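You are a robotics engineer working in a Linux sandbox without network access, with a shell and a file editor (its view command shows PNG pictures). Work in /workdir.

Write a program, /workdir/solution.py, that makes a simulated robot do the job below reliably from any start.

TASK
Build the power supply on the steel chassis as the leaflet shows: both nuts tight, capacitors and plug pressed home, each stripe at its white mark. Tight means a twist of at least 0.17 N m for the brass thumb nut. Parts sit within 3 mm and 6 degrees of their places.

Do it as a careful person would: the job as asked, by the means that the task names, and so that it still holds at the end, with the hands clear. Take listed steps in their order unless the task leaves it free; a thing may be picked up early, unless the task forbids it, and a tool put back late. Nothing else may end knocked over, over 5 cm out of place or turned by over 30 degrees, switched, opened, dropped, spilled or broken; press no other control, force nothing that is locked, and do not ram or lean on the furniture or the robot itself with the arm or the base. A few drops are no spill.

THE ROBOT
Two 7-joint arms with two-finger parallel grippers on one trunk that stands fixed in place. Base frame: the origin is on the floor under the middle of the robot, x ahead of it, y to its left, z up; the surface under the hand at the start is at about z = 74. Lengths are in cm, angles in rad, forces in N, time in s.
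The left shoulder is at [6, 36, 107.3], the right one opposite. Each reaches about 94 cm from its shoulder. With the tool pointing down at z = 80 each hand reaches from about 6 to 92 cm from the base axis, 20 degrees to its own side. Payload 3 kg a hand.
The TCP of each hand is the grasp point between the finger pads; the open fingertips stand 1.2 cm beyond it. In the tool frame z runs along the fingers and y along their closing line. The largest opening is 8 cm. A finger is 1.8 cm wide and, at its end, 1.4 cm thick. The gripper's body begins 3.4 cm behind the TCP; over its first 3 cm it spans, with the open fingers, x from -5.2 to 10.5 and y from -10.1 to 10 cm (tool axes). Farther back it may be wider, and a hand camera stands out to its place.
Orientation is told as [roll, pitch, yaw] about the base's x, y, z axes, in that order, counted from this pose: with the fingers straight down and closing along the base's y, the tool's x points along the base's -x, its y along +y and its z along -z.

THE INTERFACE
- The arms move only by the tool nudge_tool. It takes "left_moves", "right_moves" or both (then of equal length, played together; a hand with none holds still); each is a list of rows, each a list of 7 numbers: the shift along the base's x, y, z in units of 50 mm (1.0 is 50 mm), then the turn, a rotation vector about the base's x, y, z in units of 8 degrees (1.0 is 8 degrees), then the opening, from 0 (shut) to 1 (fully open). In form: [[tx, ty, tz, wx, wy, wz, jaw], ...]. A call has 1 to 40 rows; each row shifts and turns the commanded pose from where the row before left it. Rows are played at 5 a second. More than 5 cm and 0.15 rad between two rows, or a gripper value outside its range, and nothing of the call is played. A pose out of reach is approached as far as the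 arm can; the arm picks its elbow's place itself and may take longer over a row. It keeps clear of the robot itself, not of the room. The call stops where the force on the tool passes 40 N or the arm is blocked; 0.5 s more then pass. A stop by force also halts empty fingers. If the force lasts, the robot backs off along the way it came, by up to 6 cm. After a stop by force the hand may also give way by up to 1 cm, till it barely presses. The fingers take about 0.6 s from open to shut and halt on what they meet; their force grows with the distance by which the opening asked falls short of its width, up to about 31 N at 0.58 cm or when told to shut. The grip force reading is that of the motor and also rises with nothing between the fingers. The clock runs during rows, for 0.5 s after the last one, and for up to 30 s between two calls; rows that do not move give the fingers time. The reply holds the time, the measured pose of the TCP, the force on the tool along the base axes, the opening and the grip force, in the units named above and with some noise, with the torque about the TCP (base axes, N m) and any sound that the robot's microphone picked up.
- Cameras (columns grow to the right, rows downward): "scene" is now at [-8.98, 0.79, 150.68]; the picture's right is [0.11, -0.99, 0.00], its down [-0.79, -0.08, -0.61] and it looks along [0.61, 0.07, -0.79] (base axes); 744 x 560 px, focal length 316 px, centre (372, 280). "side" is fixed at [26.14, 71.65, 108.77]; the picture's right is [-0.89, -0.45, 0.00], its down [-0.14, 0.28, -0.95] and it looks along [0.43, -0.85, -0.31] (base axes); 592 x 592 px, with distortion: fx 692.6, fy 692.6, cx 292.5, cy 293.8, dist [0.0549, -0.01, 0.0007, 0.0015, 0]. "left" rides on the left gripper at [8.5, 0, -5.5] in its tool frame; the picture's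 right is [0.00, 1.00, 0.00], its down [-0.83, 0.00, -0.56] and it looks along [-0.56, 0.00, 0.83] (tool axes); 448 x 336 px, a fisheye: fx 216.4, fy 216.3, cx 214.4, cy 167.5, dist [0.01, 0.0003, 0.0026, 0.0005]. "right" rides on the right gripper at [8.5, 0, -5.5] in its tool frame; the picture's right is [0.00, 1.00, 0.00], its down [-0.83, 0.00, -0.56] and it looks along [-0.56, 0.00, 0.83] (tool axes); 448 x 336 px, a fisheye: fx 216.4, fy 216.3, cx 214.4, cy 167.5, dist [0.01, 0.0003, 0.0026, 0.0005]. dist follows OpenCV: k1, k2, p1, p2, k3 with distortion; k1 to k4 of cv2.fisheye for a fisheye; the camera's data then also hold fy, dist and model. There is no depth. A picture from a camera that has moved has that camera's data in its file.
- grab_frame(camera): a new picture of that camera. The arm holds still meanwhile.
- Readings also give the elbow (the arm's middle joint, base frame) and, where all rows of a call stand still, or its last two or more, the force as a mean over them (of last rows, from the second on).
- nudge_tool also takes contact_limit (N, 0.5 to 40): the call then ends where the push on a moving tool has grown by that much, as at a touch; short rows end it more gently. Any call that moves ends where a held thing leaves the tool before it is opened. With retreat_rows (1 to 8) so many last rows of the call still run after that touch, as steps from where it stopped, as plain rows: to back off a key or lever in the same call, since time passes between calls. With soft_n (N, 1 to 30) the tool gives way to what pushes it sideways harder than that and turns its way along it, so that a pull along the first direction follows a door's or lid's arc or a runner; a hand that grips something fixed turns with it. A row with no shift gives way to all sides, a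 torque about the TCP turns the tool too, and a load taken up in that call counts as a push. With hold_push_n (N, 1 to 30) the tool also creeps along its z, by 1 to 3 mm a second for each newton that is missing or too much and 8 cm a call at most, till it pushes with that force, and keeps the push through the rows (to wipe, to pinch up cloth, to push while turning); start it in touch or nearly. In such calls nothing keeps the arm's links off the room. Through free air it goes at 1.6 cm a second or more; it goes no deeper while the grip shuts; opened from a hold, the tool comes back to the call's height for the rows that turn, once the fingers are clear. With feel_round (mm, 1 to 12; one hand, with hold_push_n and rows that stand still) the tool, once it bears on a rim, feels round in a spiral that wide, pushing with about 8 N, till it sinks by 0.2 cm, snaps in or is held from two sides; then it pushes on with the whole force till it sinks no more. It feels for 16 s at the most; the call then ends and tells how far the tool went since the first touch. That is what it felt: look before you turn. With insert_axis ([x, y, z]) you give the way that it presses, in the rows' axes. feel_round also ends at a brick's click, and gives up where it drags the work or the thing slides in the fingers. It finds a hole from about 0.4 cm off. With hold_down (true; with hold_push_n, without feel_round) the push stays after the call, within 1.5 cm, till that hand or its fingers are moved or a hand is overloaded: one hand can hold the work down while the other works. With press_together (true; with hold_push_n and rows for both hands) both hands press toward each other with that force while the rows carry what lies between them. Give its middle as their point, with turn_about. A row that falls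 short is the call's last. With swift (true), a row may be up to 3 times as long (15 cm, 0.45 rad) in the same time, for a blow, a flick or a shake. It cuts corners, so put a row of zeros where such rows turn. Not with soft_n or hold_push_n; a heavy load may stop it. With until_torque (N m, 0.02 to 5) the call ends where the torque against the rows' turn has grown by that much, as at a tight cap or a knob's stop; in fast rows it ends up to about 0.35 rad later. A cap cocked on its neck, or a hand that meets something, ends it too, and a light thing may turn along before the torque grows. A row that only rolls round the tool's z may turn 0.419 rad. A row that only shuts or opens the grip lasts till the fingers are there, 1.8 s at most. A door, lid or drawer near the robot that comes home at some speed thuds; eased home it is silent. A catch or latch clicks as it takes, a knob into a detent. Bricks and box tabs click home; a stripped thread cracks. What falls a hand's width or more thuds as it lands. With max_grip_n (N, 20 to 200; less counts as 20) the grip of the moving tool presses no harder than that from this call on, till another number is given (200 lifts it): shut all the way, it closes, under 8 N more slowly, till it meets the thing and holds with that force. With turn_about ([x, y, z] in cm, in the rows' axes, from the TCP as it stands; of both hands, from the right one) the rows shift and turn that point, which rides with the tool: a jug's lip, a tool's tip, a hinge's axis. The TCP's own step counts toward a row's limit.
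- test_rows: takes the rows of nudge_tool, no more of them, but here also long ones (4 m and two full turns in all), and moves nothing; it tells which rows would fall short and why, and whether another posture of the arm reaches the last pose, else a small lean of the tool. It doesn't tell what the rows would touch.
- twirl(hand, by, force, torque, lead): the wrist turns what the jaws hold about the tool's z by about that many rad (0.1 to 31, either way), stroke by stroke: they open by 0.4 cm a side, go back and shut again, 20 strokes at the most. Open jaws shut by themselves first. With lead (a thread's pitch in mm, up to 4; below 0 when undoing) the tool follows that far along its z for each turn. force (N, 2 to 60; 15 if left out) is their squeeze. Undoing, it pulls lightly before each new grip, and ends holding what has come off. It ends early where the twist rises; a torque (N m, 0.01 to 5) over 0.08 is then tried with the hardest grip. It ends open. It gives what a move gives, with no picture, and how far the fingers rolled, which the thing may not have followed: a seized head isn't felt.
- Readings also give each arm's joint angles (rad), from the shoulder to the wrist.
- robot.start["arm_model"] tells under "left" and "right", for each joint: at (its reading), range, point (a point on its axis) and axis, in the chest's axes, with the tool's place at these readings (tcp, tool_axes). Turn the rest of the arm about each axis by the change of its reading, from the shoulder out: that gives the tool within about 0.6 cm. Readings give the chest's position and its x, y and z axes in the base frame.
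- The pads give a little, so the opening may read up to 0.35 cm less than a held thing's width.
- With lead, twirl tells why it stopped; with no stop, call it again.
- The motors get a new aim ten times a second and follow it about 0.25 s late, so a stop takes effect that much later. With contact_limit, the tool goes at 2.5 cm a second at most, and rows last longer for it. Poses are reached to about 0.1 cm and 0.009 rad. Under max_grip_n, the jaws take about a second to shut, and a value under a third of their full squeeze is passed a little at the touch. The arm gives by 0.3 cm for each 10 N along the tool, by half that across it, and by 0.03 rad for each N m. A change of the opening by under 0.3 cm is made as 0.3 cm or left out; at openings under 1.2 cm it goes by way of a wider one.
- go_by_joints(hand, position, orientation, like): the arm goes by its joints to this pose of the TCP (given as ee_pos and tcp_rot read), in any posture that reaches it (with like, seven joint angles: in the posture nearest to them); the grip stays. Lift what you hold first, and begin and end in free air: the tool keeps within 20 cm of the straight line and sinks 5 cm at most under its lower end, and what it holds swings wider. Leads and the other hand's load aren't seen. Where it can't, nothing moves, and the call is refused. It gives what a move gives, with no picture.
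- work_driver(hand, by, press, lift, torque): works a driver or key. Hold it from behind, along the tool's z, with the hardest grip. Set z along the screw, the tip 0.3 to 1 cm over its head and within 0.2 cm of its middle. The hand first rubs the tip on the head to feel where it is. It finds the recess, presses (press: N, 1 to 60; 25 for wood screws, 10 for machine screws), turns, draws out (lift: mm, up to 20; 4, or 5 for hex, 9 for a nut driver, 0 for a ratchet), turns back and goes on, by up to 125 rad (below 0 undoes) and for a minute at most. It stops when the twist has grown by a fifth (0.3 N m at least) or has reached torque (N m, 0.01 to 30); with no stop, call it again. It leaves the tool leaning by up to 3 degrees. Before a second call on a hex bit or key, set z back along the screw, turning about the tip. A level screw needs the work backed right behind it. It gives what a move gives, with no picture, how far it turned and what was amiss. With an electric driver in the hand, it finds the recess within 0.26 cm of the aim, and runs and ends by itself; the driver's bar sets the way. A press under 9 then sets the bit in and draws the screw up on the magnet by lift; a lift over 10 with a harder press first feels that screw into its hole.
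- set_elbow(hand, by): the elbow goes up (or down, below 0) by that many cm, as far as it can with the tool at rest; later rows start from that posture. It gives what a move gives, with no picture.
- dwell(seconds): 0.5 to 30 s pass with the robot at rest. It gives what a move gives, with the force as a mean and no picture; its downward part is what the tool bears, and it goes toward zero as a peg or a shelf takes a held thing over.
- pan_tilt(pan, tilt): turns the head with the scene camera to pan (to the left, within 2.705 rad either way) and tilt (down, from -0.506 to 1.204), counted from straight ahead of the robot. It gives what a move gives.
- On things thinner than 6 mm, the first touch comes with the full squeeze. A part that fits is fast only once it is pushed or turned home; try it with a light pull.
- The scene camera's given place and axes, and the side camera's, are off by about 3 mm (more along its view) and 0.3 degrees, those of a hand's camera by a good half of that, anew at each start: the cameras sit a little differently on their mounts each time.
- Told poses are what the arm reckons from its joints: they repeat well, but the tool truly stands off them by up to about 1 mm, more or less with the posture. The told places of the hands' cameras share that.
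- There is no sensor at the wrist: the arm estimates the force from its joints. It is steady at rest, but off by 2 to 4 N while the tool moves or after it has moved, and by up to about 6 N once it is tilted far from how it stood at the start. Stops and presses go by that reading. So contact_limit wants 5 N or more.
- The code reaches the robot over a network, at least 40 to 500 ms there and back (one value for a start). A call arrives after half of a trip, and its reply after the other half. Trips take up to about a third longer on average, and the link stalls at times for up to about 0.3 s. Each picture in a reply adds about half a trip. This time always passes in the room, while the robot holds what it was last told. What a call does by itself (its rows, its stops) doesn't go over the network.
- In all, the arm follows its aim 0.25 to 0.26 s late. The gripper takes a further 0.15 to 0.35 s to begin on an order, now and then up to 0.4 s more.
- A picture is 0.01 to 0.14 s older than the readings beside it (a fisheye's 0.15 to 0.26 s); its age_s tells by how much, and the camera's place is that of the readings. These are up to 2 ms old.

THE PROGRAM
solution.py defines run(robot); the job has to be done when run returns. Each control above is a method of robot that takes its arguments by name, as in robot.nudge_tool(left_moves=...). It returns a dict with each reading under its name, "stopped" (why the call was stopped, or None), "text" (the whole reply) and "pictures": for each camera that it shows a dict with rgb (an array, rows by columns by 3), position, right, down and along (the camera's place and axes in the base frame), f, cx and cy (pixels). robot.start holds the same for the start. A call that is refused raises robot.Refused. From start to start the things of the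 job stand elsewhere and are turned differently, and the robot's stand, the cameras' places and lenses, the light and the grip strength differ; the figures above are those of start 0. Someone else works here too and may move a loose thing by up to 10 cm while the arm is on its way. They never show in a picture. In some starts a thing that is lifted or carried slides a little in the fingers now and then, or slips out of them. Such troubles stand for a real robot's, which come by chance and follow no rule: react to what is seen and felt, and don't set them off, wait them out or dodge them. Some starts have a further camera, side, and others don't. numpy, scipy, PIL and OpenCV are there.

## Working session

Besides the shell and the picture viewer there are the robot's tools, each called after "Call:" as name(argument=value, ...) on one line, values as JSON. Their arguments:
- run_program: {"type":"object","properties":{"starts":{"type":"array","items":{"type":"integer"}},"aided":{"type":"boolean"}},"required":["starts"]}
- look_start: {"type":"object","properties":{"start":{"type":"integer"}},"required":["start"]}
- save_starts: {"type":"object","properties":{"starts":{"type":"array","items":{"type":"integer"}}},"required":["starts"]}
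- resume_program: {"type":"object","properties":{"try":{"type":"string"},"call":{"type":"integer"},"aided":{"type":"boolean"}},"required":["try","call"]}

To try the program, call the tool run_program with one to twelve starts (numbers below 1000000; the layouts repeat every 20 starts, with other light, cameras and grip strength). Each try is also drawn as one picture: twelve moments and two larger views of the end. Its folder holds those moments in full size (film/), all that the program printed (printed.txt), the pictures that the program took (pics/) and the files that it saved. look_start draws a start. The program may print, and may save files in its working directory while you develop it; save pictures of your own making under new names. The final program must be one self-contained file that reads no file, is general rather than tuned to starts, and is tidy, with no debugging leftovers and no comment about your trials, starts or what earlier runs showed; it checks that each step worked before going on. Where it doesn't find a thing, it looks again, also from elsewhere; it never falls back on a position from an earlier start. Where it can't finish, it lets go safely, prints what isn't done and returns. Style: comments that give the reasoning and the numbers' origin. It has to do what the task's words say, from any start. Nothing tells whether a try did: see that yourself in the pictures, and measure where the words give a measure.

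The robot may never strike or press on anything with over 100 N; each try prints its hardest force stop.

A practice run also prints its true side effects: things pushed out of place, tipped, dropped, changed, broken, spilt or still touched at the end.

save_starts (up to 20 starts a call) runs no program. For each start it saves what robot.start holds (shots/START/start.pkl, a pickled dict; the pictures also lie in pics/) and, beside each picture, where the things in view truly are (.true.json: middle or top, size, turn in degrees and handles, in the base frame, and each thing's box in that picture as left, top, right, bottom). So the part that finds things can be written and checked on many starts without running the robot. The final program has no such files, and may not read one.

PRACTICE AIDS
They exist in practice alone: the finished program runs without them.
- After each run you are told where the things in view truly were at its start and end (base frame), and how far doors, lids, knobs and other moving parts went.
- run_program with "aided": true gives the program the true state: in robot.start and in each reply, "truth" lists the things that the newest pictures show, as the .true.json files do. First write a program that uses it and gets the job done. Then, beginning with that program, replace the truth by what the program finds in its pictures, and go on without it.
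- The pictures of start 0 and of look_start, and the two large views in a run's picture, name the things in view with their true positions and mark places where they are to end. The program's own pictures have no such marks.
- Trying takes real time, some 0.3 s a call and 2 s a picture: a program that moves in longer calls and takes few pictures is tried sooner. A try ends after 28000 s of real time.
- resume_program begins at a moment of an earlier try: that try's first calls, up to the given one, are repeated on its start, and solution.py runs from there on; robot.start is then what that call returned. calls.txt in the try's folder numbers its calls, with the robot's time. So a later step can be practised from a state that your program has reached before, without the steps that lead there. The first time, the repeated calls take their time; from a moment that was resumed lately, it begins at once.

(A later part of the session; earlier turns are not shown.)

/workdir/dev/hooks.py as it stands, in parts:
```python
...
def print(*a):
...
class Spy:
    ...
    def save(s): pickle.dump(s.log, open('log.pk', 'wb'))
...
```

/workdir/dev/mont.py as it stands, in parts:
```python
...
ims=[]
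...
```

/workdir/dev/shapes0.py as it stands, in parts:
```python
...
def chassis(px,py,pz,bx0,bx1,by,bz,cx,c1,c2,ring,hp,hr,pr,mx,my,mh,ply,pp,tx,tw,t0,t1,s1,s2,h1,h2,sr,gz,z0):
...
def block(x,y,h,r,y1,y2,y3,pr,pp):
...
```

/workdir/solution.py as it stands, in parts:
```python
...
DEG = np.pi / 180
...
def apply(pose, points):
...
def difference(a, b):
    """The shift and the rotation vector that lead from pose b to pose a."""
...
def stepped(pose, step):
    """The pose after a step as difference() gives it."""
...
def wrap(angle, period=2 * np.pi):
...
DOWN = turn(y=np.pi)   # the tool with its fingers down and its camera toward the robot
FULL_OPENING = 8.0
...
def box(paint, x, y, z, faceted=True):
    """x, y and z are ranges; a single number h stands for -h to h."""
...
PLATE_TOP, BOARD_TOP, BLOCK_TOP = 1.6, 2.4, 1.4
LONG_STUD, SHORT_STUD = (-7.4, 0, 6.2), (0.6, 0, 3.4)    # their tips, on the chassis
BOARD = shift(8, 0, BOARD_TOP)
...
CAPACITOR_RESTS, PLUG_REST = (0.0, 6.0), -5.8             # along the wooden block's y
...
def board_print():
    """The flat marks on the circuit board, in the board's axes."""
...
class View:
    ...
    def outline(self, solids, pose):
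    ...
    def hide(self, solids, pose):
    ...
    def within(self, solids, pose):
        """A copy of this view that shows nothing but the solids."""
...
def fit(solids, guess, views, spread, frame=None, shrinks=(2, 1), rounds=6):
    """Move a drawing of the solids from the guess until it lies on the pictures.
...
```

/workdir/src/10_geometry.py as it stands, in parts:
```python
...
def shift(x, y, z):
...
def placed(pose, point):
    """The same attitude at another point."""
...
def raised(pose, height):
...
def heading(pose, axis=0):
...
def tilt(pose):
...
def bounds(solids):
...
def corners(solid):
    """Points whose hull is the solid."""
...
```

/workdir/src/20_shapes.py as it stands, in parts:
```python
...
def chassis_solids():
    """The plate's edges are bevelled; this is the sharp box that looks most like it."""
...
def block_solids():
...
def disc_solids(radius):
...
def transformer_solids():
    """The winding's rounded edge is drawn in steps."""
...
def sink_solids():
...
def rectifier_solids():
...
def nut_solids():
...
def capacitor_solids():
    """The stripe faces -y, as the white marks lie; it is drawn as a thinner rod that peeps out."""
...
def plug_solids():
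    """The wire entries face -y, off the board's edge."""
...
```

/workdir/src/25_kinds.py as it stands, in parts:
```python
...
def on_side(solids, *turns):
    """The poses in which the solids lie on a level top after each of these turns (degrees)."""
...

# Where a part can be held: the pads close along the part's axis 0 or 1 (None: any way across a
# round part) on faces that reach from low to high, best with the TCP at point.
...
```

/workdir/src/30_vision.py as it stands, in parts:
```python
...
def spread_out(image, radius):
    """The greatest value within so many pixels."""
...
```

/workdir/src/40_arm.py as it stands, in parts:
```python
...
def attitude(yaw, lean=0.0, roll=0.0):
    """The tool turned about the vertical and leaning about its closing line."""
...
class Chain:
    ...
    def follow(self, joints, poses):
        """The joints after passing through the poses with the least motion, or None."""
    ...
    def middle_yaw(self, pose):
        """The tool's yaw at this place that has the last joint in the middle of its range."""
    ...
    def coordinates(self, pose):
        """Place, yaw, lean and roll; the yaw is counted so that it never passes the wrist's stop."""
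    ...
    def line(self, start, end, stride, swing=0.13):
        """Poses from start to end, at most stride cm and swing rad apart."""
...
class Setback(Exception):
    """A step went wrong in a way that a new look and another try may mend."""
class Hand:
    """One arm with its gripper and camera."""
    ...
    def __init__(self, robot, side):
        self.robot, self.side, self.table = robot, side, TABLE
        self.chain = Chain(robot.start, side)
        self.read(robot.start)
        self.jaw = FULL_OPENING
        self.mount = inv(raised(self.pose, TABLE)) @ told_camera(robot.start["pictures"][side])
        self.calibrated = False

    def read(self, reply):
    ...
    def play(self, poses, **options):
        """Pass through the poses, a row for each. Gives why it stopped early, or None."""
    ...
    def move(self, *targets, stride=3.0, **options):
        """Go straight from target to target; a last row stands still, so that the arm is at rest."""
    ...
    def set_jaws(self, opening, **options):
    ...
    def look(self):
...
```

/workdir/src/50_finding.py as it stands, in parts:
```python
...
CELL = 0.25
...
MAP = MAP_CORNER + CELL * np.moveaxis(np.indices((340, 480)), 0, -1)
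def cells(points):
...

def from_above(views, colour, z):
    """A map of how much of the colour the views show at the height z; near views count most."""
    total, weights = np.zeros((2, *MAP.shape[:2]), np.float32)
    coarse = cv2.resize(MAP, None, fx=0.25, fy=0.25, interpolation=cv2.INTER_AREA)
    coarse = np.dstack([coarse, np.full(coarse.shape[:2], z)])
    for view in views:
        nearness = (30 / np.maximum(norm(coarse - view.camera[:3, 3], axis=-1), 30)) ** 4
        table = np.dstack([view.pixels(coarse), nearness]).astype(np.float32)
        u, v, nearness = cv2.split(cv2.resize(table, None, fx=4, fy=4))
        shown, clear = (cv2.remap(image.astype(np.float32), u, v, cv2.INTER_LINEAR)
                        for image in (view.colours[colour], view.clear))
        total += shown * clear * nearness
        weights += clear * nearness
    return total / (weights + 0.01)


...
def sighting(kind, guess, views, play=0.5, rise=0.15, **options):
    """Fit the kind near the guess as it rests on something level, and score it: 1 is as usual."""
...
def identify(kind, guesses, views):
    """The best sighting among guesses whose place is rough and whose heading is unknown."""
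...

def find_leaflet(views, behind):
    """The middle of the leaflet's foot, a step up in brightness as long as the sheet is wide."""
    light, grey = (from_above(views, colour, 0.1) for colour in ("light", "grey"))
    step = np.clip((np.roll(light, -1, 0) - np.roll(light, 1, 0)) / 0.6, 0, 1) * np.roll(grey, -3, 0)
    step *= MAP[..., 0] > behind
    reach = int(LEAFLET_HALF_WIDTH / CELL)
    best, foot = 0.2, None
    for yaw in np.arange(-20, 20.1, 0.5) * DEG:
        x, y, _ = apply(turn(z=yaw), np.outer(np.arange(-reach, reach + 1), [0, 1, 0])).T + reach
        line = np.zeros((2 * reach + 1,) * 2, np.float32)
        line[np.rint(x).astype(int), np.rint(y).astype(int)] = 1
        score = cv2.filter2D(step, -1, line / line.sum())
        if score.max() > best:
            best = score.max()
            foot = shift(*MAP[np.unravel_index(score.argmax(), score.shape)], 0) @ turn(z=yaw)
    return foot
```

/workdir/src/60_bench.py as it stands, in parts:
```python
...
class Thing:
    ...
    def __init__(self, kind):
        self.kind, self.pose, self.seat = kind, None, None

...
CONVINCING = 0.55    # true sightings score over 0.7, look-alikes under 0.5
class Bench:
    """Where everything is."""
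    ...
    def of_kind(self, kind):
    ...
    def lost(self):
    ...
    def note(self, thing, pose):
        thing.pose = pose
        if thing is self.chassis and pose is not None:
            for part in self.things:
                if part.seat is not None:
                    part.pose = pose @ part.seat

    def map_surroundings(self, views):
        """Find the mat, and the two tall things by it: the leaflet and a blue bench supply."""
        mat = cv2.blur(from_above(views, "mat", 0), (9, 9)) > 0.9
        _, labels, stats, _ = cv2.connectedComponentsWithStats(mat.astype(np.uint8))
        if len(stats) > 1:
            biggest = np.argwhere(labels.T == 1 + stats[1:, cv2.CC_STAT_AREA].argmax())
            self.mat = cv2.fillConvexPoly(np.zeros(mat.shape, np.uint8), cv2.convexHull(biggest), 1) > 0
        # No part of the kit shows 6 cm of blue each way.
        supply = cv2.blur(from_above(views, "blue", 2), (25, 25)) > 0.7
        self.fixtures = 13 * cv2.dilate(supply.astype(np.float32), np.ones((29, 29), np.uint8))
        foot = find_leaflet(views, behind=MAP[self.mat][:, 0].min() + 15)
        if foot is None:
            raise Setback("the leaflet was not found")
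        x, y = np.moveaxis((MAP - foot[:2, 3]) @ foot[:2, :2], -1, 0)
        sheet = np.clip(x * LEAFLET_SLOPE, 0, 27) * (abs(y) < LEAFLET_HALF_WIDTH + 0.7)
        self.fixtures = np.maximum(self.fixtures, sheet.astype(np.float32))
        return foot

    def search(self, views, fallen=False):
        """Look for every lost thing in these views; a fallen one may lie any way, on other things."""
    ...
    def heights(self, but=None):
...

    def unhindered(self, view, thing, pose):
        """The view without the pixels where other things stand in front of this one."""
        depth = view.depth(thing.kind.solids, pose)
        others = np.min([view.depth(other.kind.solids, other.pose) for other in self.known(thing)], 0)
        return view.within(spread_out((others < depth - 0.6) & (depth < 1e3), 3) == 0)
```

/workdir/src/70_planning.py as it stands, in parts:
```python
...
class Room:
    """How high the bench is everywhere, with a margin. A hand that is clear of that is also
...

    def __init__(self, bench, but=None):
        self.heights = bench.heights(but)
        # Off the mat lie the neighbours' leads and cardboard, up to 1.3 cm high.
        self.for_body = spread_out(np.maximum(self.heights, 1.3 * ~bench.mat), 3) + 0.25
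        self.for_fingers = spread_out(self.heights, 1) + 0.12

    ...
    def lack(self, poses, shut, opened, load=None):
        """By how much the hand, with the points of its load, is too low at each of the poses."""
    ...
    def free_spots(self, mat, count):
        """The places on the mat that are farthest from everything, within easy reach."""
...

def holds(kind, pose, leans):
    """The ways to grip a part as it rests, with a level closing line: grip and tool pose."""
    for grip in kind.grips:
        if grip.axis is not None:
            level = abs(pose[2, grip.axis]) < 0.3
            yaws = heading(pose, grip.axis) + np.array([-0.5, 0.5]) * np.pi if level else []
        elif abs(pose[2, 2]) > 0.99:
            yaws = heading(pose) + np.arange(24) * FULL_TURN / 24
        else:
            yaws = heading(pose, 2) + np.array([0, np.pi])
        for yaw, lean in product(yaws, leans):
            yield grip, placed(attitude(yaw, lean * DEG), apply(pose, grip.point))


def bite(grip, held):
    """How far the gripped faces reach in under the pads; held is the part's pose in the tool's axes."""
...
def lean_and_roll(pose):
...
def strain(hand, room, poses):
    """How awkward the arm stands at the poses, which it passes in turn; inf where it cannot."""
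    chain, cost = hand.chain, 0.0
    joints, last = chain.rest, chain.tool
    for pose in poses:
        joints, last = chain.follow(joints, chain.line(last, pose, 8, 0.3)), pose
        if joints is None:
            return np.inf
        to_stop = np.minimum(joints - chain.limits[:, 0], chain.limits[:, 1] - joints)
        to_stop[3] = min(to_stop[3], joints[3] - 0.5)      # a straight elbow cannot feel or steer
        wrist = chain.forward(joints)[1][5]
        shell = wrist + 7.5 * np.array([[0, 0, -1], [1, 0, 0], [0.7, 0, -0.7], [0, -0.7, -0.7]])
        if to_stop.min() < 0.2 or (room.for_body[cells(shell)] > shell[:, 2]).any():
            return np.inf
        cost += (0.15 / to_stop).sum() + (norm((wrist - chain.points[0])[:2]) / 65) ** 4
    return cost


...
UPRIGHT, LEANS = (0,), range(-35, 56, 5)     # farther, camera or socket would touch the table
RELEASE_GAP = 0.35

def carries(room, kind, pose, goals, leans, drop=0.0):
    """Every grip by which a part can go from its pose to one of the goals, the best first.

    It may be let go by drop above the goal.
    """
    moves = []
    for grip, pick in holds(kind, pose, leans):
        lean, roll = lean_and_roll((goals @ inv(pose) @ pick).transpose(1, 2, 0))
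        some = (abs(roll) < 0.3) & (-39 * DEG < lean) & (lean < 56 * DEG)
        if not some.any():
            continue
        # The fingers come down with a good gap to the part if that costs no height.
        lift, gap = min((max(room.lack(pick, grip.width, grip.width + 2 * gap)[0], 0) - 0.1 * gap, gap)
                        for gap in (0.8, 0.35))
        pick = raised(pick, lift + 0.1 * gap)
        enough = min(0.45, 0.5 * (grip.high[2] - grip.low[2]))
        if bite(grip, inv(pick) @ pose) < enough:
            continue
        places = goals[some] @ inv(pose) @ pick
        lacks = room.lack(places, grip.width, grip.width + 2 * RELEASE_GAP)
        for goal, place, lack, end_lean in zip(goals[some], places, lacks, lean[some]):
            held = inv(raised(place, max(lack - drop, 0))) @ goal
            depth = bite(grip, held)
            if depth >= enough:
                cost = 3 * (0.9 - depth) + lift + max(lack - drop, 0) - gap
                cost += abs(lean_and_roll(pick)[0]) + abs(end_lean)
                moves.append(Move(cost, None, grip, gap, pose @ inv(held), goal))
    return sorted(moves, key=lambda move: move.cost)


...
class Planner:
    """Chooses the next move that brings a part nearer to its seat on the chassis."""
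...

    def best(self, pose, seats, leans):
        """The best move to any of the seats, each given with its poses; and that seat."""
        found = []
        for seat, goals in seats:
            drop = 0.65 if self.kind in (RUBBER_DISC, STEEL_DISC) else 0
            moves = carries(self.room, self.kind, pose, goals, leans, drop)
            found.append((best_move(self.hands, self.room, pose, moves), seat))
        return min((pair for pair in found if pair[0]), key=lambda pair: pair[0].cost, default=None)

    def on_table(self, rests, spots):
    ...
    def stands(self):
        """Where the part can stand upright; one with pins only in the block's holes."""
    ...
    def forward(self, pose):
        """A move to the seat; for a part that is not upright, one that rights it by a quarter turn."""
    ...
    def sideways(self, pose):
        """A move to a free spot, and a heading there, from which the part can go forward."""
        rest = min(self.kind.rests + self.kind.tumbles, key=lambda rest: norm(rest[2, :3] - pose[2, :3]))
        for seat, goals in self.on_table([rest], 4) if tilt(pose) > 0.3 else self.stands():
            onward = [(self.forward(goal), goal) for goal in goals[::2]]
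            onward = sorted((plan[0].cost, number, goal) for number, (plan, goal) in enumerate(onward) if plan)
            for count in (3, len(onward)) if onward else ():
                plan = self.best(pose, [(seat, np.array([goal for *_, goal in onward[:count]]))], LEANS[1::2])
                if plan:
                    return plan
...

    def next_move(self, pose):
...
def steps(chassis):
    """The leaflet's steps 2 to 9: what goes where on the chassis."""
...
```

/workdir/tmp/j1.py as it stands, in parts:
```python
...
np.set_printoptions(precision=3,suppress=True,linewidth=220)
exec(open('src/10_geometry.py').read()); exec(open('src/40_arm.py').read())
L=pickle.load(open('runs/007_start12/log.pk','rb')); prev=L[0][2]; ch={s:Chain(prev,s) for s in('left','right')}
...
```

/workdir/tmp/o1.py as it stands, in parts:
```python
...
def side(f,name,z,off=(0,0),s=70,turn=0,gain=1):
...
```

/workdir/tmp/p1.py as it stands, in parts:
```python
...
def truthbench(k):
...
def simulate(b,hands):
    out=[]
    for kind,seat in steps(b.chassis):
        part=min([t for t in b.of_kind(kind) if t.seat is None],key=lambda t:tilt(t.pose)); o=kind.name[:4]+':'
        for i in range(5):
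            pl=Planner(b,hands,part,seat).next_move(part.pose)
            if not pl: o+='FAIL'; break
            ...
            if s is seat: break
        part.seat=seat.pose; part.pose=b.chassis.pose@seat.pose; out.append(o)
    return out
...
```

```bash
cd /workdir && python3 - <<'E'
s=open('src/25_kinds.py').read()
a=s.index('# Where a part can be held')
s=s[:a]+'''# Where a part can be held: the pads close along line (None: any way across a round part) on
# faces that reach from low to high, best with the TCP at point. A makeshift grip is only good
# for getting the part out of a corner.
Grip = namedtuple("Grip", "line width low high point makeshift", defaults=[False])
X, Y, Z = (1, 0, 0), (0, 1, 0), (0, 0, 1)


def round_grip(width, low, high, height):
    return Grip(None, width, (0, 0, low), (0, 0, high), (0, 0, height))


class Kind:
    """What is known of a part beforehand.

    The paints named in marks have the colour by which it is found; usual_match is how well its
    drawing tends to match a picture. It looks the same after a turn by period about its z (0:
    after any). rests are the ways it is laid out, tumbles those that only a fall leads to.
    """

    def __init__(self, name, solids, colour, marks, usual_match, period,
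                 grips=(), rests=(np.eye(4),), tumbles=()):
        self.name, self.solids, self.colour, self.usual_match = name, solids, colour, usual_match
        self.period, self.grips, self.rests = period, grips, list(rests)
        self.tumbles = on_side(solids, *tumbles)
        paints = list(dict.fromkeys(solid.paint for solid in solids))
        self.marked_faces = [1 + 3 * paints.index(mark) + side for mark in marks for side in range(3)]
        self.marked = [solid for solid in solids if solid.paint in marks]
        self.middle = np.mean(bounds(self.marked), 0)
        self.points = np.vstack([corners(solid) for solid in solids])


def disc_kind(name, radius, colour):
    return Kind(name, disc_solids(radius), colour, ["disc"], 0.6, 0,
                [round_grip(2 * radius, 0, 0.29, 0.75)], [np.eye(4), shift(0, 0, PEG_TOP)])


def rectifier_grip(angle):
    """Jaws that come askew turn the square case straight as they close."""
    x, y = np.cos(angle * DEG), np.sin(angle * DEG)
    return Grip((x, y, 0), 2.84 * (abs(x) + abs(y)), (-0.7, -0.7, 0), (0.7, 0.7, 0.86), (0, 0, 1.3),
                makeshift=angle % 90 != 0)


CHASSIS = Kind("chassis", chassis_solids(), "green", ["green"], 0.45, FULL_TURN,
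               [Grip(None, 0.5, (0.6, 0, 1.6), SHORT_STUD, (0.6, 0, 3.2))])
BLOCK = Kind("wooden block", block_solids(), "wood", ["wood"], 0.65, FULL_TURN)
RUBBER_DISC, STEEL_DISC = disc_kind("rubber disc", 2.6, "dark"), disc_kind("steel disc", 2.4, "grey")
TRANSFORMER = Kind("transformer", transformer_solids(), "orange", ["copper"], 0.32, 0,
                   [round_grip(5.8, 1.0, 1.6, 1.6)], tumbles=[(90, 0)])
SINK = Kind("heat sink", sink_solids(), "dark", ["base", "fin"], 0.65, np.pi,
            [Grip(X, 5.7, (0, -1, 0), (0, 1, 2), (0, 0, 1.5)),
             *(Grip(Y, 4.4, (x, 0, 0), (x, 0, 2), (x, 0, 1.4)) for x in (-2.0, 2.0))],
            tumbles=[(90, 0), (90, 90), (180, 0)])
RECTIFIER = Kind("rectifier", rectifier_solids(), "dark", ["core"], 0.45, np.pi / 2,
                 [rectifier_grip(angle) for angle in range(0, 180, 15) if angle % 90 != 45],
                 tumbles=[(90, 0), (180, 0)])
NUT = Kind("thumb nut", nut_solids(), "brass", ["head", "shank"], 0.5, 0,
           [round_grip(2.5, 1.5, 2.4, 2.35)], tumbles=[(63, 0), (90, 0), (180, 0)])
CAPACITOR = Kind("capacitor", capacitor_solids(), "blue", ["sleeve"], 0.4, FULL_TURN,
                 [round_grip(3.0, 1.0, 3.6, 2.7),
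                  *(Grip(Z, 4.2, (0, 0, 2.1), (x, 0, 2.1), (x, 0, 2.1), True) for x in (-1.42, 1.42))],
                 [shift(0, 0, BLOCK_TOP), *on_side(capacitor_solids(), (90, 90), (90, -90))],
                 tumbles=[(90, 0), (90, 180), (180, 0)])
PLUG = Kind("plug", plug_solids(), "orange", ["body"], 0.45, FULL_TURN,
            [Grip(X, 2.37, (0, -0.65, 0), (0, 0.65, 1.75), (0, 0, 1.1)),
             Grip(Z, 1.8, (-1.1, -0.65, 0.9), (1.1, 0.65, 0.9), (0, -1.35, 0.9), True)],
            [shift(0, 0, BLOCK_TOP), *on_side(plug_solids(), (90, 180))],
            tumbles=[(90, 0), (90, 90), (90, -90), (180, 0)])
'''
open('src/25_kinds.py','w').write(s)
s=open('src/70_planning.py').read()
s=s.replace('''def holds(kind, pose, leans):''','''def holds(grips, pose, leans):''').replace("for grip in kind.grips:\n        if grip.axis","for grip in grips:\n        if grip.axis")
s=s.replace('''        if grip.axis is not None:
            level = abs(pose[2, grip.axis]) < 0.3
            yaws = heading(pose, grip.axis) + np.array([-0.5, 0.5]) * np.pi if level else []
''','''        if grip.line:
            x, y, z = pose[:3, :3] @ grip.line
            yaws = np.arctan2(y, x) + np.array([-0.5, 0.5]) * np.pi if abs(z) < 0.3 else []
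''')
s=s.replace("def carries(room, kind, pose","def carries(room, grips, pose").replace("holds(kind, pose, leans)","holds(grips, pose, leans)")
s=s.replace("enough = min(0.45, 0.5 * (grip.high[2] - grip.low[2]))","enough = min(0.42, 0.5 * norm(np.subtract(grip.high, grip.low)))")
s=s.replace("+ max(lack - drop, 0) - gap","+ max(lack - drop, 0) - gap + grip.makeshift")
s=s.replace("def best(self, pose, seats, leans):","def best(self, pose, seats, leans, makeshift=False):")
s=s.replace('''        found = []
        for seat, goals in seats:
            drop = 0.65 if self.kind in (RUBBER_DISC, STEEL_DISC) else 0
            moves = carries(self.room, self.kind, pose''','''        found, grips = [], [grip for grip in self.kind.grips if makeshift or not grip.makeshift]
        drop = 0.7 if self.kind in (RUBBER_DISC, STEEL_DISC) else 0
        for seat, goals in seats:
            moves = carries(self.room, grips, pose''')
s=s.replace('''                plan = self.best(pose, [(seat, np.array([goal for *_, goal in onward[:count]]))], LEANS[1::2])
''','''                goals = np.array([goal for *_, goal in onward[:count]])
                plan = self.best(pose, [(seat, goals)], LEANS[1::2], makeshift=True)
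''')
s=s.replace("to_stop.min() < 0.2","to_stop.min() < 0.07").replace("(0.15 / to_stop).sum()","(0.15 / (to_stop + 0.05)).sum()")
s=s.replace("        to_stop[3] = min(to_stop[3], joints[3] - 0.5)      # a straight elbow cannot feel or steer\n","        to_stop[3] = min(to_stop[3], joints[3] - 0.6)      # a straight elbow cannot feel or steer\n        to_stop[4:] -= 0.15                                # the wrist's angles are less well foreseen\n")
open('src/70_planning.py','w').write(s)
s=open('src/60_bench.py').read()
a=s.index('        mat = cv2.blur'); b=s.index('        if foot is None')
s=s[:a]+'''        self.mat = biggest_patch(cv2.blur(from_above(views, "mat", 0), (9, 9)) > 0.9)
        # The supply is 10 cm high and stands on a base; no part of the kit shows 50 cm2 of blue.
        supply = biggest_patch(cv2.blur(from_above(views, "blue", 1.5), (7, 7)) > 0.5)
        if supply.sum() * CELL ** 2 > 50:
            self.fixtures = 12 * spread_out(supply, 2)
        near_mat = spread_out(self.mat, 10 / CELL) > 0
        foot = find_leaflet(views, near_mat & (MAP[..., 0] > MAP[self.mat][:, 0].min() + 15))
'''+s[b:]
open('src/60_bench.py','w').write(s)
s=open('src/50_finding.py').read()
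s=s.replace("def find_leaflet(views, behind):","def find_leaflet(views, allowed):").replace("    step *= MAP[..., 0] > behind\n","    step *= allowed\n")
s=s.replace("line / line.sum())","line / line.sum(), borderType=cv2.BORDER_CONSTANT)")
s=s.replace('''def from_above(''','''def biggest_patch(mask):
    """The hull of the largest connected part of a mask."""
    outlines = cv2.findContours(mask.astype(np.uint8), cv2.RETR_EXTERNAL, cv2.CHAIN_APPROX_SIMPLE)[0]
    patch = np.zeros(mask.shape, np.uint8)
    if outlines:
        cv2.fillConvexPoly(patch, cv2.convexHull(max(outlines, key=cv2.contourArea)), 1)
    return patch > 0


def from_above(''')
open('src/50_finding.py','w').write(s)
E
cat > tmp/p2.py <<'E'
__name__='x'; exec(open('/workdir/tmp/p1.py').read())
b,hands,foot,T=truthbench(8)
part=b.of_kind(PLUG)[0]; P=part.pose; simulate(b,hands); part.pose=P
pl=Planner(b,hands,part,steps(b.chassis)[-1][1]); print([s[:2,3] for s in pl.room.free_spots(b.mat,4)])
g=pl.on_table([PLUG.rests[1]],1)[0][1][0]
for seat,goals in pl.stands()+[(pl.seat,np.array([b.chassis.pose@pl.seat.pose]))]:
  for grip,pick in holds(PLUG.grips[:1],g,(-40,-35,50,55)):
    pc=goals[0]@inv(g)@pick; le=lean_and_roll(pc)[0]/DEG
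    if abs(le)>56: continue
    l1=pl.room.lack(pick,2.4,3.1)[0]; pick=raised(pick,l1); pc=goals[0]@inv(g)@pick; l2=pl.room.lack(pc,2.4,3.1)[0]
    print(seat.way,round(lean_and_roll(pick)[0]/DEG),round(le),round(l1,2),round(l2,2),round(bite(grip,inv(raised(pc,max(l2,0)))@goals[0]),2),[round(strain(h,pl.room,[pc]),2) for h in hands])
E
python3 tmp/p2.py
```

```text
[array([32. , -9.5]), array([56.25, -8.  ]), array([ 41., -10.]), array([57.25,  1.  ])]
stand -40 50 3.45 0.51 -1.0 [np.float64(1.25), inf]
stand -35 55 2.7 0.47 -0.42 [np.float64(1.26), inf]
stand 50 -40 0.94 1.52 0.35 [inf, inf]
stand 55 -35 1.3 0.77 0.49 [inf, inf]
press -40 50 3.45 0.98 -1.16 [np.float64(1.43), inf]
press -35 55 2.7 2.66 -1.63 [np.float64(1.5), inf]
press 50 -40 0.94 0.55 0.8 [np.float64(1.25), np.float64(2.47)]
press 55 -35 1.3 0.55 0.48 [np.float64(1.2), np.float64(2.23)]
```

```bash
cd /workdir && cat > tmp/p2.py <<'E'
__name__='x'; exec(open('/workdir/tmp/p1.py').read())
for k in [1,2,3,4,8,9,12,13,17,19]:
    b,hands,foot,T=truthbench(k)
    for t,(kind,seat) in zip([None]*11,steps(b.chassis)):
        t=[t for t in b.of_kind(kind) if t.seat is None][0]; t.seat=seat.pose; t.pose=b.chassis.pose@seat.pose
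    room=Room(b,t)
    for name,G in (('block',b.block.pose@shift(0,PLUG_REST,1.4)),('board',t.pose)):
        o=[]
        for A in (attitude(np.pi/2,-38*DEG),attitude(-np.pi/2,53*DEG)):
            pc=G@placed(A,[0,-1,1.65]); o.append(f'lack {room.lack(pc,2.4,3.1)[0]:.1f}')
            for h in hands:
                c=h.chain; q=c.follow(c.rest,c.line(c.tool,pc,8,.3)); s=strain(h,room,[pc])
                o.append(f'{s:.1f}' if s<99 else 'none' if q is None else f'q{np.argmin(np.minimum(q-c.limits[:,0],c.limits[:,1]-q))+1}:{np.minimum(q-c.limits[:,0],c.limits[:,1]-q).min():.1f},w{c.forward(q)[1][5,2]:.0f}')
        print(k,name,G[:2,3].round(),round(heading(G)/DEG),*o)
E
python3 tmp/p2.py
```

```text
1 block [ 54. -24.] -94 lack -0.0 2.3 none lack -0.1 1.6 q5:0.2,w22
1 board [ 53. -11.] -99 lack -0.0 q7:-0.0,w23 q7:-0.5,w25 lack -0.1 1.2 1.0
2 block [ 48. -16.] -90 lack -0.0 q7:-0.0,w22 none lack -0.1 1.2 1.3
2 board [48. -3.] -90 lack -0.0 q7:-0.4,w25 q7:-0.5,w25 lack -0.1 1.0 1.0
3 block [ 46. -11.] -97 lack 0.5 q7:-0.2,w23 none lack -0.0 1.1 1.0
3 board [43. -3.] -90 lack -0.0 q7:-0.4,w25 q7:-0.9,w26 lack -0.1 1.0 1.0
4 block [ 44. -20.] -88 lack -0.0 q7:-0.1,w22 q7:-0.4,w24 lack -0.1 1.3 1.9
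4 board [56.  6.] 80 lack 9.8 1.8 2.0 lack 10.4 q2:0.5,w23 q2:0.4,w22
8 block [ 40. -20.] -81 lack 0.7 q7:-0.2,w23 none lack -0.1 1.3 q5:0.1,w23
8 board [50. 16.] 86 lack -0.0 1.2 2.3 lack -0.1 1.3 none
9 block [ 44. -26.] -90 lack -0.0 q7:0.1,w22 none lack -0.1 1.5 q5:0.1,w23
9 board [ 43. -13.] -90 lack -0.0 q7:-0.2,w24 q6:-0.0,w16 lack -0.1 1.1 1.2
12 block [ 47. -14.] -94 lack 0.2 q7:-0.1,w23 none lack -0.1 1.2 1.1
12 board [65.  3.] 21 lack 3.6 q7:0.0,w25 1.5 lack 5.1 none 1.6
13 block [ 51. -18.] -83 lack 0.5 q7:-0.0,w22 none lack 0.8 1.3 q5:0.1,w22
13 board [48.  1.] -172 lack -0.0 1.3 q7:-0.7,w25 lack -0.1 q5:-1.5,w23 1.5
17 block [ 44. -26.] -90 lack -0.0 q7:0.0,w22 none lack -0.1 1.5 q5:0.1,w23
17 board [ 43. -13.] -90 lack -0.0 q7:-0.2,w24 none lack -0.1 1.1 1.2
19 block [ 44. -16.] -90 lack -0.0 q7:-0.1,w23 q7:-1.2,w25 lack -0.1 1.1 1.3
19 board [54. 17.] 104 lack 5.2 1.3 none lack 5.8 1.5 none
```

```bash
cd /workdir && python3 - <<'E'
s=open('tmp/p1.py').read()
s=s.replace("    for kind,seat in steps(b.chassis):\n        part=min([t for t in b.of_kind(kind) if t.seat is None],key=lambda t:tilt(t.pose)); o=kind.name[:4]+':'\n        for i in range(5):\n","""    S=steps(b.chassis); pre=[(t,S[-1 if t.kind is PLUG else -2]) for t in b.things if tilt(t.pose)>1]; pre.sort(key=lambda p:p[0].pose[0,3])
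    for part,(kind,seat) in [(None,x) for x in S[:8]]+pre+[(None,x) for x in S[8:]]:
        prep=part is not None
        part=part or min([t for t in b.of_kind(kind) if t.seat is None],key=lambda t:tilt(t.pose)); o=kind.name[:3]+':'
        for i in range(5):
            if prep and tilt(part.pose)<.3: break
""").replace("        part.seat=seat.pose; part.pose=b.chassis.pose@seat.pose; out.append(o)","        if not prep: part.seat=seat.pose; part.pose=b.chassis.pose@seat.pose\n        if len(o)>5: out.append(o)").replace("<.68","<.55")
open('tmp/p1.py','w').write(s)
E
python3 tmp/p1.py 0 $(seq 0 9) > tmp/a0.txt 2>&1 & cd /workdir; python3 tmp/p1.py 1 $(seq 10 19) > tmp/a1.txt 2>&1; wait; cat tmp/a0.txt tmp/a1.txt; python3 dev/mont.py tmp/m0.png tmp/m1.png -c 1 -s .65
```

```text
0 hea:Lg1 rec:LlL cap:RlRs[55, -35] cap:Rl[20, 20]Rs[55, -35]b0.4 6
1 hea:Lg1 plu:Rlb0.5Ls[55, -35]b0.5 cap:RlRs[55, -35] 6
2 hea:Lg1 plu:Ls[-35, 55] cap:RlRs[55, -35] cap:RlRs[55, -35]b0.5 4
3 tra:Ll[10, 10]L hea:Lg2 plu:LlLs[55, -35]b0.5 cap:RlRs[55, -35] 17
4 hea:Lg1 plu:RlLs[-35, 55] cap:Rl[10, 10]Rs[55, -35] 5
5 hea:Lg1 cap:RlRs[-35, 55] cap:RlRs[55, -35]b0.5 7
6 hea:Lg1 plu:Ls[55, -35]b0.5 4
7 hea:Rg2 cap:Rs[55, -35] cap:RlRs[55, -35] 4
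8 hea:Lg1 plu:Rlb0.5Ls[-35, 55] 4
9 hea:Lg1 plu:Ls[55, -35]b0.5 cap:RlRs[55, -35] cap:Rl[30, 30]Rs[55, -35]b0.5 3
10 hea:Lg2 plu:Rl[10, 10]b0.5Ls[55, -35]b0.5 cap:RlRs[55, -35] 5
11 hea:Rg1 plu:Rlb0.5Ls[55, -35]b0.5 cap:RlRs[55, -35] cap:Rl[10, 10]Rs[55, -35]b0.5 5
12 hea:Lg1 plu:RlLs[-35, 55] cap:RlRs[-35, 55] 6
13 hea:Lg2 plu:RlLs[55, -35]b0.5 cap:Rl[10, 10]Rs[55, -35] 6
14 hea:Rg2 cap:RlRs[55, -35] cap:Rl[10, 10]Rs[-35, 55] 7
15 hea:Lg2 plu:LlLs[55, -35]b0.5 cap:RlLs[55, -35] cap:Rl[10, 10]Ls[55, -35] 5
16 hea:Lg1 plu:RlLs[-35, 55] 3
17 hea:Lg1 plu:Ls[55, -35]b0.5 cap:RlRs[55, -35] cap:RlRs[55, -35] 6
18 hea:Lg2 cap:Rl[20, 20]Rs[55, -35] cap:Rl[-10, -10]Rs[55, -35] 4
19 hea:Lg2 plu:Ls[55, -35]b0.5 cap:RlRs[55, -35] cap:FAIL cap:FAIL 9
```

```bash
cd /workdir && cat >> src/40_arm.py <<'E'

    def reach(self, *targets, **options):
        """A move that has to arrive."""
        stopped = self.move(*targets, **options)
        miss = difference(targets[-1], self.pose)
        if norm(miss[:3]) > 0.5 or norm(miss[3:]) > 0.06:
            raise Setback(f"the {self.side} hand " + ("met something" if stopped else "fell short"))

    def settle(self, target, within=0.035):
        """The joints stick and leave the tool up to 1 mm off: shift it sideways till it is there."""
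        for _ in range(5):
            miss = difference(target, self.pose)[:2]
            if norm(miss) < within:
                break
            self.play([shift(*0.85 * miss, 0) @ self.pose])

    def lower(self, height, stride=0.15, limit=6):
        """Straight down till a touch. The force reading drifts on the way, so a stop counts only
        if a second one comes at the same place. Gives how far above the height it ends."""
        for _ in range(3):
            start = self.pose
            drop = start[2, 3] - height
            steps = np.linspace(0, -drop, int(abs(drop) / stride) + 2)[1:]
            stopped = self.play([raised(start, step) for step in steps], contact_limit=limit)
            if not stopped or start[2, 3] - self.pose[2, 3] < 0.1 or self.pose[2, 3] < height + 0.1:
                break
        return self.pose[2, 3] - height

    def feel(self, width, push):
        """Press down and feel round, in a spiral so many mm wide, for the way in."""
        self.stand(5, hold_push_n=push, feel_round=width, insert_axis=[0, 0, -1])

    def raise_elbow(self):
        """Turns of the tool let the elbow sink to the side, where reach and clearance are unknown."""
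        for _ in range(3):
            if abs(self.joints[2]) > 0.35:
                self.read(self.robot.set_elbow(hand=self.side, by=30))
E
cat > src/80_job.py <<'E'


# ---------------------------------------------------------------------------- the job

def at_height(pose, z):
    return raised(pose, z - pose[2, 3])


def fit_board(guess, views, spread, **options):
    """The board's pose by its print alone, which is sharper than any edge of the chassis."""
    face = [box("face", 2.95, (-5.4, 5.45), 0.01)]
    return fit(board_print(), guess, [view.within(view.outline(face, guess)) for view in views],
               spread, **options)


class Job:
    def __init__(self, robot):
        self.robot, self.bench = robot, Bench()
        self.hands = self.left, self.right = Hand(robot, "left"), Hand(robot, "right")

    # ---- getting about

    def travel(self, hand, target, part=None, held=None):
        """Up, across and down, as low as is clear; with a part, if one is held."""
        for other in self.hands:
            if other is not hand:
                self.park(other)
        hand.parked = False
        hand.raise_elbow()
        self.cross(hand, target, part, held)

    def cross(self, hand, target, part=None, held=None):
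        room = Room(self.bench, but=part, margin=1.2)
        load = apply(held, part.kind.points) if part else None
        way = hand.chain.line(at_height(hand.pose, 0), at_height(target, 0), 1, 0.1)
        height = max(room.lack(way, hand.opening, hand.jaw, load).max(), hand.pose[2, 3], target[2, 3])
        up, over = at_height(hand.pose, height), at_height(target, height)
        hand.reach(up, up, over, over, target, stride=2.5 if part else 3.5)

    def park(self, hand):
        if not hand.parked:
            self.cross(hand, placed(DOWN, [31, 60 if hand is self.left else -60, 25]))
            hand.parked = True

    def clear_above(self, hand, pose):
        """The pose, raised as far as it takes to be well clear."""
        return raised(pose, max(Room(self.bench, margin=1.2).lack(pose, hand.jaw, hand.jaw)[0], 0))

    # ---- looking

    def overlook(self, x, y, z=20):
        """A picture from high up, by the hand of that side."""
        hand = self.left if y > 2 else self.right
        hand.jaw = FULL_OPENING
        self.travel(hand, self.clear_above(hand, placed(DOWN, [x, y, z])))
        return hand.look()

    def survey(self):
        """Map the bench and find every part. From 20 cm up a picture shows 25 cm each way well."""
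        views = [self.overlook(x, y) for x, y in ((55, -28), (55, -7), (37, -7), (37, -28),
                                                  (37, 32), (37, 12), (55, 32), (55, 12))]
        foot = self.bench.map_surroundings(views)
        if foot[0, 3] > 68:
            views += [self.overlook(foot[0, 3] - 5, y) for y in (20, 3)]
        self.bench.search(views)
        self.find_lost()

    def find_lost(self):
        """Look again, first where the things were last seen, then all over, from new places."""
        places = [(*np.clip(thing.last_seen[:2, 3], [34, -36], [68, 40]), 16)
                  for thing in self.bench.lost() if thing.last_seen is not None]
        rounds = [[(x + dx, y + dy, z) for dx, dy in ((2, -8), (-3, 0), (2, 8))] for x, y, z in places]
        rounds += [[(x, y, 16) for x in (35, 50, 65)] for y in (-32, -16, 0, 18, 36)]
        views = []
        for places in rounds:
            if self.bench.lost():
                views += [self.overlook(*place) for place in places]
                self.bench.search(views, fallen=True)
        if self.bench.lost():
            raise Setback(f"the {self.bench.lost()[0].kind.name} was not found")

    def calibrate(self, hand):
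        """Find how the camera sits on the hand, and the table's height, by views of the board."""
        chassis = self.bench.chassis
        board, shots = chassis.pose @ BOARD, []
        hand.jaw = FULL_OPENING
        for yaw, lean in (110, 0), (45, 15), (45, -25), (-10, 0), (-100, 0):
            yaw = hand.chain.middle_yaw(board) + yaw * DEG * (1 if hand is self.left else -1)
            pose = self.clear_above(hand, placed(attitude(yaw, lean * DEG), apply(board, [0, 0, 7.5])))
            if strain(hand, Room(self.bench), [pose]) < np.inf:
                self.travel(hand, pose)
                view = hand.look()
                self.measure(chassis, [view], rise=0.5)
                shots.append((view, fit_board(chassis.pose @ BOARD, [view], [1, 1, 1, 0.02, 0.02, 0.05], rounds=10)))

        def misses(steps):
            mount, place = stepped(hand.mount, steps[:6]), stepped(board, steps[6:])
            # The told mount is good to about 3 mm and 0.2 degrees, and the board is level.
            rows = [steps[:3] / 0.3, steps[3:6] / 0.003, steps[9:11] / 0.001]
            for view, found in shots:
                doubt = inv(found.information + 1e-3 * np.eye(6)) + np.diag([0.02] * 3 + [0.001] * 3) ** 2
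                miss = difference(view.tool @ mount @ inv(view.camera) @ found.pose, place)
                rows.append(np.linalg.cholesky(inv(doubt)).T @ miss)
            return np.concatenate(rows)

        solution = least_squares(misses, np.zeros(12), loss="soft_l1", f_scale=2)
        trace("cal", hand.side, solution.x, solution.cost, [round(f.share, 2) for _, f in shots])
        hand.mount = stepped(hand.mount, solution.x[:6])
        pose = stepped(board, solution.x[6:] * [1, 1, 1, 0, 0, 1]) @ inv(BOARD)
        hand.table += pose[2, 3]
        hand.read(hand.reply)
        hand.calibrated = True
        self.bench.note(chassis, at_height(pose, 0))

    def measure(self, thing, views, rise=0.05):
        """Bring the pose of a thing up to date. If it is not there, it counts as lost."""
        kind, guess = thing.kind, self.bench.grounded(thing)
        views = [self.bench.unhindered(view, thing, guess) for view in views]
        if thing in (self.bench.chassis, self.bench.block):
            # Often only a part of these is in view, so their outline alone has to tell.
            spread, best = [1, 1, rise, 0, 0, 0.1], None
            for x, y in product((0, -1, 1), repeat=2):
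                if not best or best.share < 0.25:
                    found = fit(kind.solids, shift(x, y, 0) @ guess, views, spread, shrinks=(8, 4))
                    best = found if not best or found.gain > best.gain else best
            found = fit(kind.solids, at_height(best.pose, 0), views, spread, shrinks=(2,))
            there = found.share > 0.18
            trace("base", thing, found.pose, best.share, found.share, difference(found.pose, thing.pose))
        else:
            found = sighting(kind, guess, views, rise=rise, shrinks=(4, 2, 1))
            if found.score < 0.8:
                found = max(found, identify(kind, [guess], views) or found, key=lambda seen: seen.score)
            there = found.score > CONVINCING
            trace("part", thing, found.pose, found.overlap, found.share, found.score, difference(found.pose, guess))
        self.bench.note(thing, found.pose if there else None)
        if not there:
            raise Setback(f"the {kind.name} is not where it was")
        return found.pose

    # ---- picking up

    def pick(self, part, move):
        """Grip the part as planned. Gives its pose in the tool's axes."""
        hand, grip, planned = move.hand, move.grip, part.pose
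        hold = inv(planned) @ move.pick
        hand.jaw = min(grip.width + 2 * move.gap, FULL_OPENING)
        self.travel(hand, raised(move.pick, 7))
        views = [hand.look()]
        pose = self.measure(part, views)
        change = difference(pose, planned)
        if norm(change[:2]) > 0.8 or norm(change[3:]) > 0.15:
            raise Setback(f"the {part.kind.name} has moved")
        hand.reach(raised(pose @ hold, 2.5), stride=0.5, contact_limit=10)
        views.append(hand.look())
        pose = self.measure(part, views, rise=0.08)
        hand.reach(raised(pose @ hold, 0.5), stride=0.4, contact_limit=10)
        hand.settle(pose @ hold, 0.07)
        if hand.lower((pose @ hold)[2, 3]) > 0.3:
            raise Setback(f"the fingers do not get down by the {part.kind.name}")
        hand.set_jaws(0)
        trace("shut", hand)
        if not grip.width * (0.7 if grip.makeshift else 1) - 0.5 < hand.opening < grip.width + 0.2:
            self.bench.note(part, None)
            raise Setback(f"the fingers missed the {part.kind.name}")
        held = inv(hand.pose) @ pose
        held = shift(0, -apply(held, np.mean([grip.low, grip.high], 0))[1], 0) @ held
        view = hand.look()
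        found = sighting(part.kind, hand.pose @ held, [view], play=0.1, rise=0.02)
        trace("held", part, found.pose, found.overlap, found.share, difference(inv(hand.pose) @ found.pose, held))
        held = inv(hand.pose) @ found.pose
        self.check_hold(hand, part, held, view)
        hand.move(raised(hand.pose, 1.5), stride=0.4)
        return held

    def check_hold(self, hand, part, held, view):
        found = fit(part.kind.solids, hand.pose @ held, [view], [0.2, 0.02, 0.3, 0.01, 0.1, 0.03],
                    frame=hand.pose, shrinks=(4, 2, 1))
        change = difference(inv(hand.pose) @ found.pose, held)
        trace("hold", part, found.pose, hand.opening, found.share, change)
        if hand.opening < 0.5:
            self.bench.note(part, hand.pose @ held)
            self.bench.note(part, None)
            raise Setback(f"the {part.kind.name} slipped out")
        return inv(hand.pose) @ found.pose if norm(change[:3]) > 0.25 or norm(change[3:]) > 0.08 else held

    # ---- putting down

    def aim(self, hand, part, held, seat, goal):
        """Bring the part to just above where it meets its seat. Gives the tool's pose at the seat."""
        relative = inv(seat.base.pose) @ goal if seat.base else None
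        self.travel(hand, raised(goal @ inv(held), seat.entry + 4), part, held)
        views = []
        for above in 1.2, 0.3:
            views.append(hand.look())
            held = self.check_hold(hand, part, held, views[-1])
            part.pose = hand.pose @ held
            if seat.base:
                views[-1].hide(part.kind.solids, part.pose)
                base = self.measure(seat.base, views)
                if seat.way == "press":
                    clear = [self.bench.unhindered(view, seat.base, base) for view in views]
                    found = fit_board(base @ BOARD, clear, [0.1, 0.1, 0.03, 0, 0, 0.005])
                    trace("print", found.share, difference(found.pose, base @ BOARD))
                    base = found.pose @ inv(BOARD)
                goal = base @ relative
            hand.reach(raised(goal @ inv(held), seat.entry + above), stride=0.4, contact_limit=10)
        hand.settle(goal @ inv(held), 0.035 if seat.base else 0.3)
        trace("aimed", hand, inv(hand.pose[:3, :3]) @ difference(hand.pose, goal @ inv(held))[:3])
        return goal @ inv(held)

    def lay(self, hand, seated, entry):
        hand.lower(seated[2, 3] - 0.4)

    def stand(self, hand, seated, entry):
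        if hand.lower(seated[2, 3] - 0.1) > 0.45:
            hand.feel(3, 6)
            trace("felt", hand, inv(hand.pose[:3, :3]) @ difference(hand.pose, seated)[:3])

    def thread(self, hand, seated, entry):
        tip = seated[2, 3] + entry
        if hand.lower(tip - 0.45) > 0.22:
            hand.feel(3, 8)
            trace("felt", hand, inv(hand.pose[:3, :3]) @ difference(hand.pose, seated)[:3])
        hand.lower(seated[2, 3] + 0.05, stride=0.25)

    def screw(self, hand, seated, entry):
        tip = seated[2, 3] + entry
        hand.lower(tip - 0.5)
        trace("nut on", hand, hand.pose[2, 3] - tip)
        hand.feel(2, 8)
        trace("felt", hand, hand.pose[2, 3] - tip, inv(hand.pose[:3, :3]) @ difference(hand.pose, seated)[:3])
        for _ in range(4):
            stopped = hand.read(self.robot.twirl(hand=hand.side, by=31, torque=0.25, lead=0.8))
            hand.jaw = hand.opening
            trace("twirl", hand, hand.pose[2, 3] - tip, hand.joints)
            hand.look()
            if stopped:
                break

    def press(self, hand, seated, entry):
        hand.lower(seated[2, 3] + 0.2)
        trace("pins on", hand, hand.pose[2, 3] - seated[2, 3])
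        hand.feel(2, 28)
        trace("felt", hand, inv(hand.pose[:3, :3]) @ difference(hand.pose, seated)[:3])

    def carry(self, part, move, seat):
        hand = move.hand
        trace("move", part, move, seat)
        held = self.pick(part, move)
        seated = self.aim(hand, part, held, seat, move.goal)
        getattr(self, seat.way)(hand, seated, seat.entry)
        trace("down", hand, inv(hand.pose[:3, :3]) @ difference(hand.pose, seated)[:3])
        hand.set_jaws(max(hand.jaw, hand.opening + 2 * RELEASE_GAP + 0.2))
        goal = shift(*difference(hand.pose, seated)[:2], 0) @ seated @ inv(held)
        self.bench.note(part, at_height(goal, move.goal[2, 3]))
        hand.reach(raised(hand.pose, 2), stride=0.5)
        hand.reach(raised(hand.pose, 4))
        views = [hand.look()]
        if seat.base:
            self.measure(seat.base, views)
        self.measure(part, views)

    def advance(self, part, seat):
        """One move that brings the part nearer to its seat."""
        self.find_lost()
        part.pose = self.bench.grounded(part)
        plan = Planner(self.bench, self.hands, part, seat).next_move(part.pose)
        if not plan:
            raise Setback(f"there is no room to grip the {part.kind.name}")
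        if not plan[0].hand.calibrated:
            return self.calibrate(plan[0].hand)
        self.carry(part, *plan)

    def let_go(self):
        for hand in self.hands:
            if not hand.parked:
                hand.set_jaws(hand.opening + 2 * RELEASE_GAP)
                hand.move(raised(hand.pose, 4), stride=1)

    def work_on(self, part, seat, done):
        setbacks = 0
        for _ in range(8):
            if part.pose is not None and done():
                return True
            try:
                self.advance(part, seat)
            except Setback as setback:
                print(f"Trying again: {setback}.")
                self.let_go()
                setbacks += 1
                if setbacks > 2:
                    break
        return False

    def is_seated(self, part, seat):
        miss = inv(seat.base.pose @ seat.pose) @ part.pose
        askew = abs(wrap(heading(miss), part.kind.period)) if part.kind.period else 0
        return norm(miss[:3, 3]) < 0.3 and askew < 5 * DEG and tilt(miss) < 5 * DEG

    def build(self):
        self.survey()
        todo = steps(self.bench.chassis)
        for number, (kind, seat) in enumerate(todo):
            if number == 8:
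                for part in sorted(self.bench.things, key=lambda thing: thing.pose[0, 3]):
                    if part.kind in (CAPACITOR, PLUG):
                        self.work_on(part, seat, lambda: tilt(part.pose) < 0.3)
            part = next(thing for thing in self.bench.of_kind(kind) if thing.seat is None)
            if skip(number): continue
            if self.work_on(part, seat, lambda: self.is_seated(part, seat)):
                part.seat = seat.pose
            else:
                print("Not done:", kind.name)
                return
        for hand in self.hands:
            self.park(hand)


def run(robot):
    Job(robot).build()
E
python3 - <<'E'
s=open('src/70_planning.py').read()
s=s.replace("def __init__(self, bench, but=None):\n        self.heights","def __init__(self, bench, but=None, margin=0.0):\n        self.heights")
s=s.replace("1.3 * ~bench.mat), 3) + 0.25","1.3 * ~bench.mat), 3 + margin / CELL) + 0.25 + margin").replace("spread_out(self.heights, 1) + 0.12","spread_out(self.heights, 1 + margin / CELL) + 0.12 + margin")
s=s.replace("(0.15 / (to_stop + 0.05)).sum()","(0.2 / (to_stop + 0.03)).sum()")
open('src/70_planning.py','w').write(s)
s=open('src/40_arm.py').read().replace("self.calibrated = False","self.calibrated = self.parked = False")
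open('src/40_arm.py','w').write(s)
s=open('src/60_bench.py').read()
s=s.replace("self.kind, self.pose, self.seat = kind, None, None","self.kind = kind\n        self.pose = self.last_seen = self.seat = None")
s=s.replace("        thing.pose = pose\n","        thing.pose, thing.last_seen = pose, thing.pose if pose is None else pose\n")
s=s.replace('''    def unhindered(''','''    def grounded(self, thing):
        """The thing's pose, at just the height of what it rests on if it is near that."""
        if thing in (self.chassis, self.block):
            return raised(thing.pose, -thing.pose[2, 3])
        points = apply(thing.pose, thing.kind.points)
        foot = thing.pose[2, 3] if tilt(thing.pose) < 0.1 else points[:, 2].min()    # pins go in holes
        gaps = self.heights(but=thing)[cells(points)] - foot
        gap = gaps[abs(gaps).argmin()]
        return raised(thing.pose, gap if abs(gap) < 0.35 else 0)

    def unhindered(''')
open('src/60_bench.py','w').write(s)
E
cat > dev/tr.py <<'E'
# ---- dev trace
KN = {'steel chassis': CHASSIS, 'capacitor block': BLOCK, 'rubber disc': RUBBER_DISC, 'steel disc': STEEL_DISC, 'ring transformer': TRANSFORMER, 'finned heat sink': SINK, 'square rectifier': RECTIFIER, 'brass thumb nut': NUT, 'blue capacitor': CAPACITOR, 'orange terminal plug': PLUG}
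def fmt(a):
    if isinstance(a, Hand): return f'{a.side[0]} p{fmt(a.pose[:3, 3])} F{a.force} w{a.opening}'
    if isinstance(a, np.ndarray) and a.ndim == 1: return '[' + ' '.join(f'{x:.2f}'.replace('0.', '.', 1 if abs(x) < 1 else 0) for x in a) + ']'
    if isinstance(a, (float, np.floating)): return f'{a:.2f}'
    return str(a)
def vs(kind, pose):
    c = apply(pose, np.mean(bounds(kind.solids), 0) if kind is not CHASSIS else [0, 0, 3.1]) + [0, 0, 74]
    T = [t for t in getattr(SPY, 'fresh', []) if KN.get(t['name']) is kind]
    if not T: return fmt(c - [0, 0, 74])
    t = min(T, key=lambda t: norm(t['centre'] - c)); return fmt(c - [0, 0, 74]) + ' err' + fmt(c - t['centre']) + f' y{t["yaw"]:.0f} t{t["tilt"]}'
def trace(tag, *a):
    if tag == 'search':
        f = sorted(filter(None, a[1]), key=lambda s: -s.score)
        a = [a[0].kind.name, *([vs(f[0].kind, f[0].pose), 'tilt', round(tilt(f[0].pose) / DEG), np.array([s.score for s in f[:4]])] if f else [])]
    elif tag == 'move':
        p, m, s = a; pl = m.goal @ inv(p.pose) @ m.pick
        a = ['=====', p.kind.name, m.hand.side, s.way, 'grip', p.kind.grips.index(m.grip), 'gap', m.gap, 'bite', bite(m.grip, inv(m.pick) @ p.pose), 'cost', m.cost, m.hand.chain.coordinates(m.pick), m.hand.chain.coordinates(pl)]
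    elif a and isinstance(a[0], Thing): a = [a[0].kind.name[:6], vs(a[0].kind, a[1]), *a[2:]]
    print(f'#{SPY.n}', tag, *map(fmt, a))
def skip(n): return n in SKIP
_run = run
def run(robot):
    global SPY
    SPY = Spy(robot)
    try: _run(SPY)
    except BaseException:
        import traceback; print(traceback.format_exc()); raise
    finally: SPY.save(); print('END', SPY.n, SPY.pics, SPY.last['time'], time.process_time())
E
cat > dev/mk.sh <<'E'
#!/bin/bash
# mk.sh "SKIP tuple" : development build
cd /workdir; (cat src/*.py dev/hooks.py dev/tr.py; echo "SKIP = ${1:-()}"; [ -n "$2" ] && cat $2) > solution.py; python3 -c "exec(open('solution.py').read())"
E
chmod +x dev/mk.sh; dev/mk.sh
```

```text
(no output)
```

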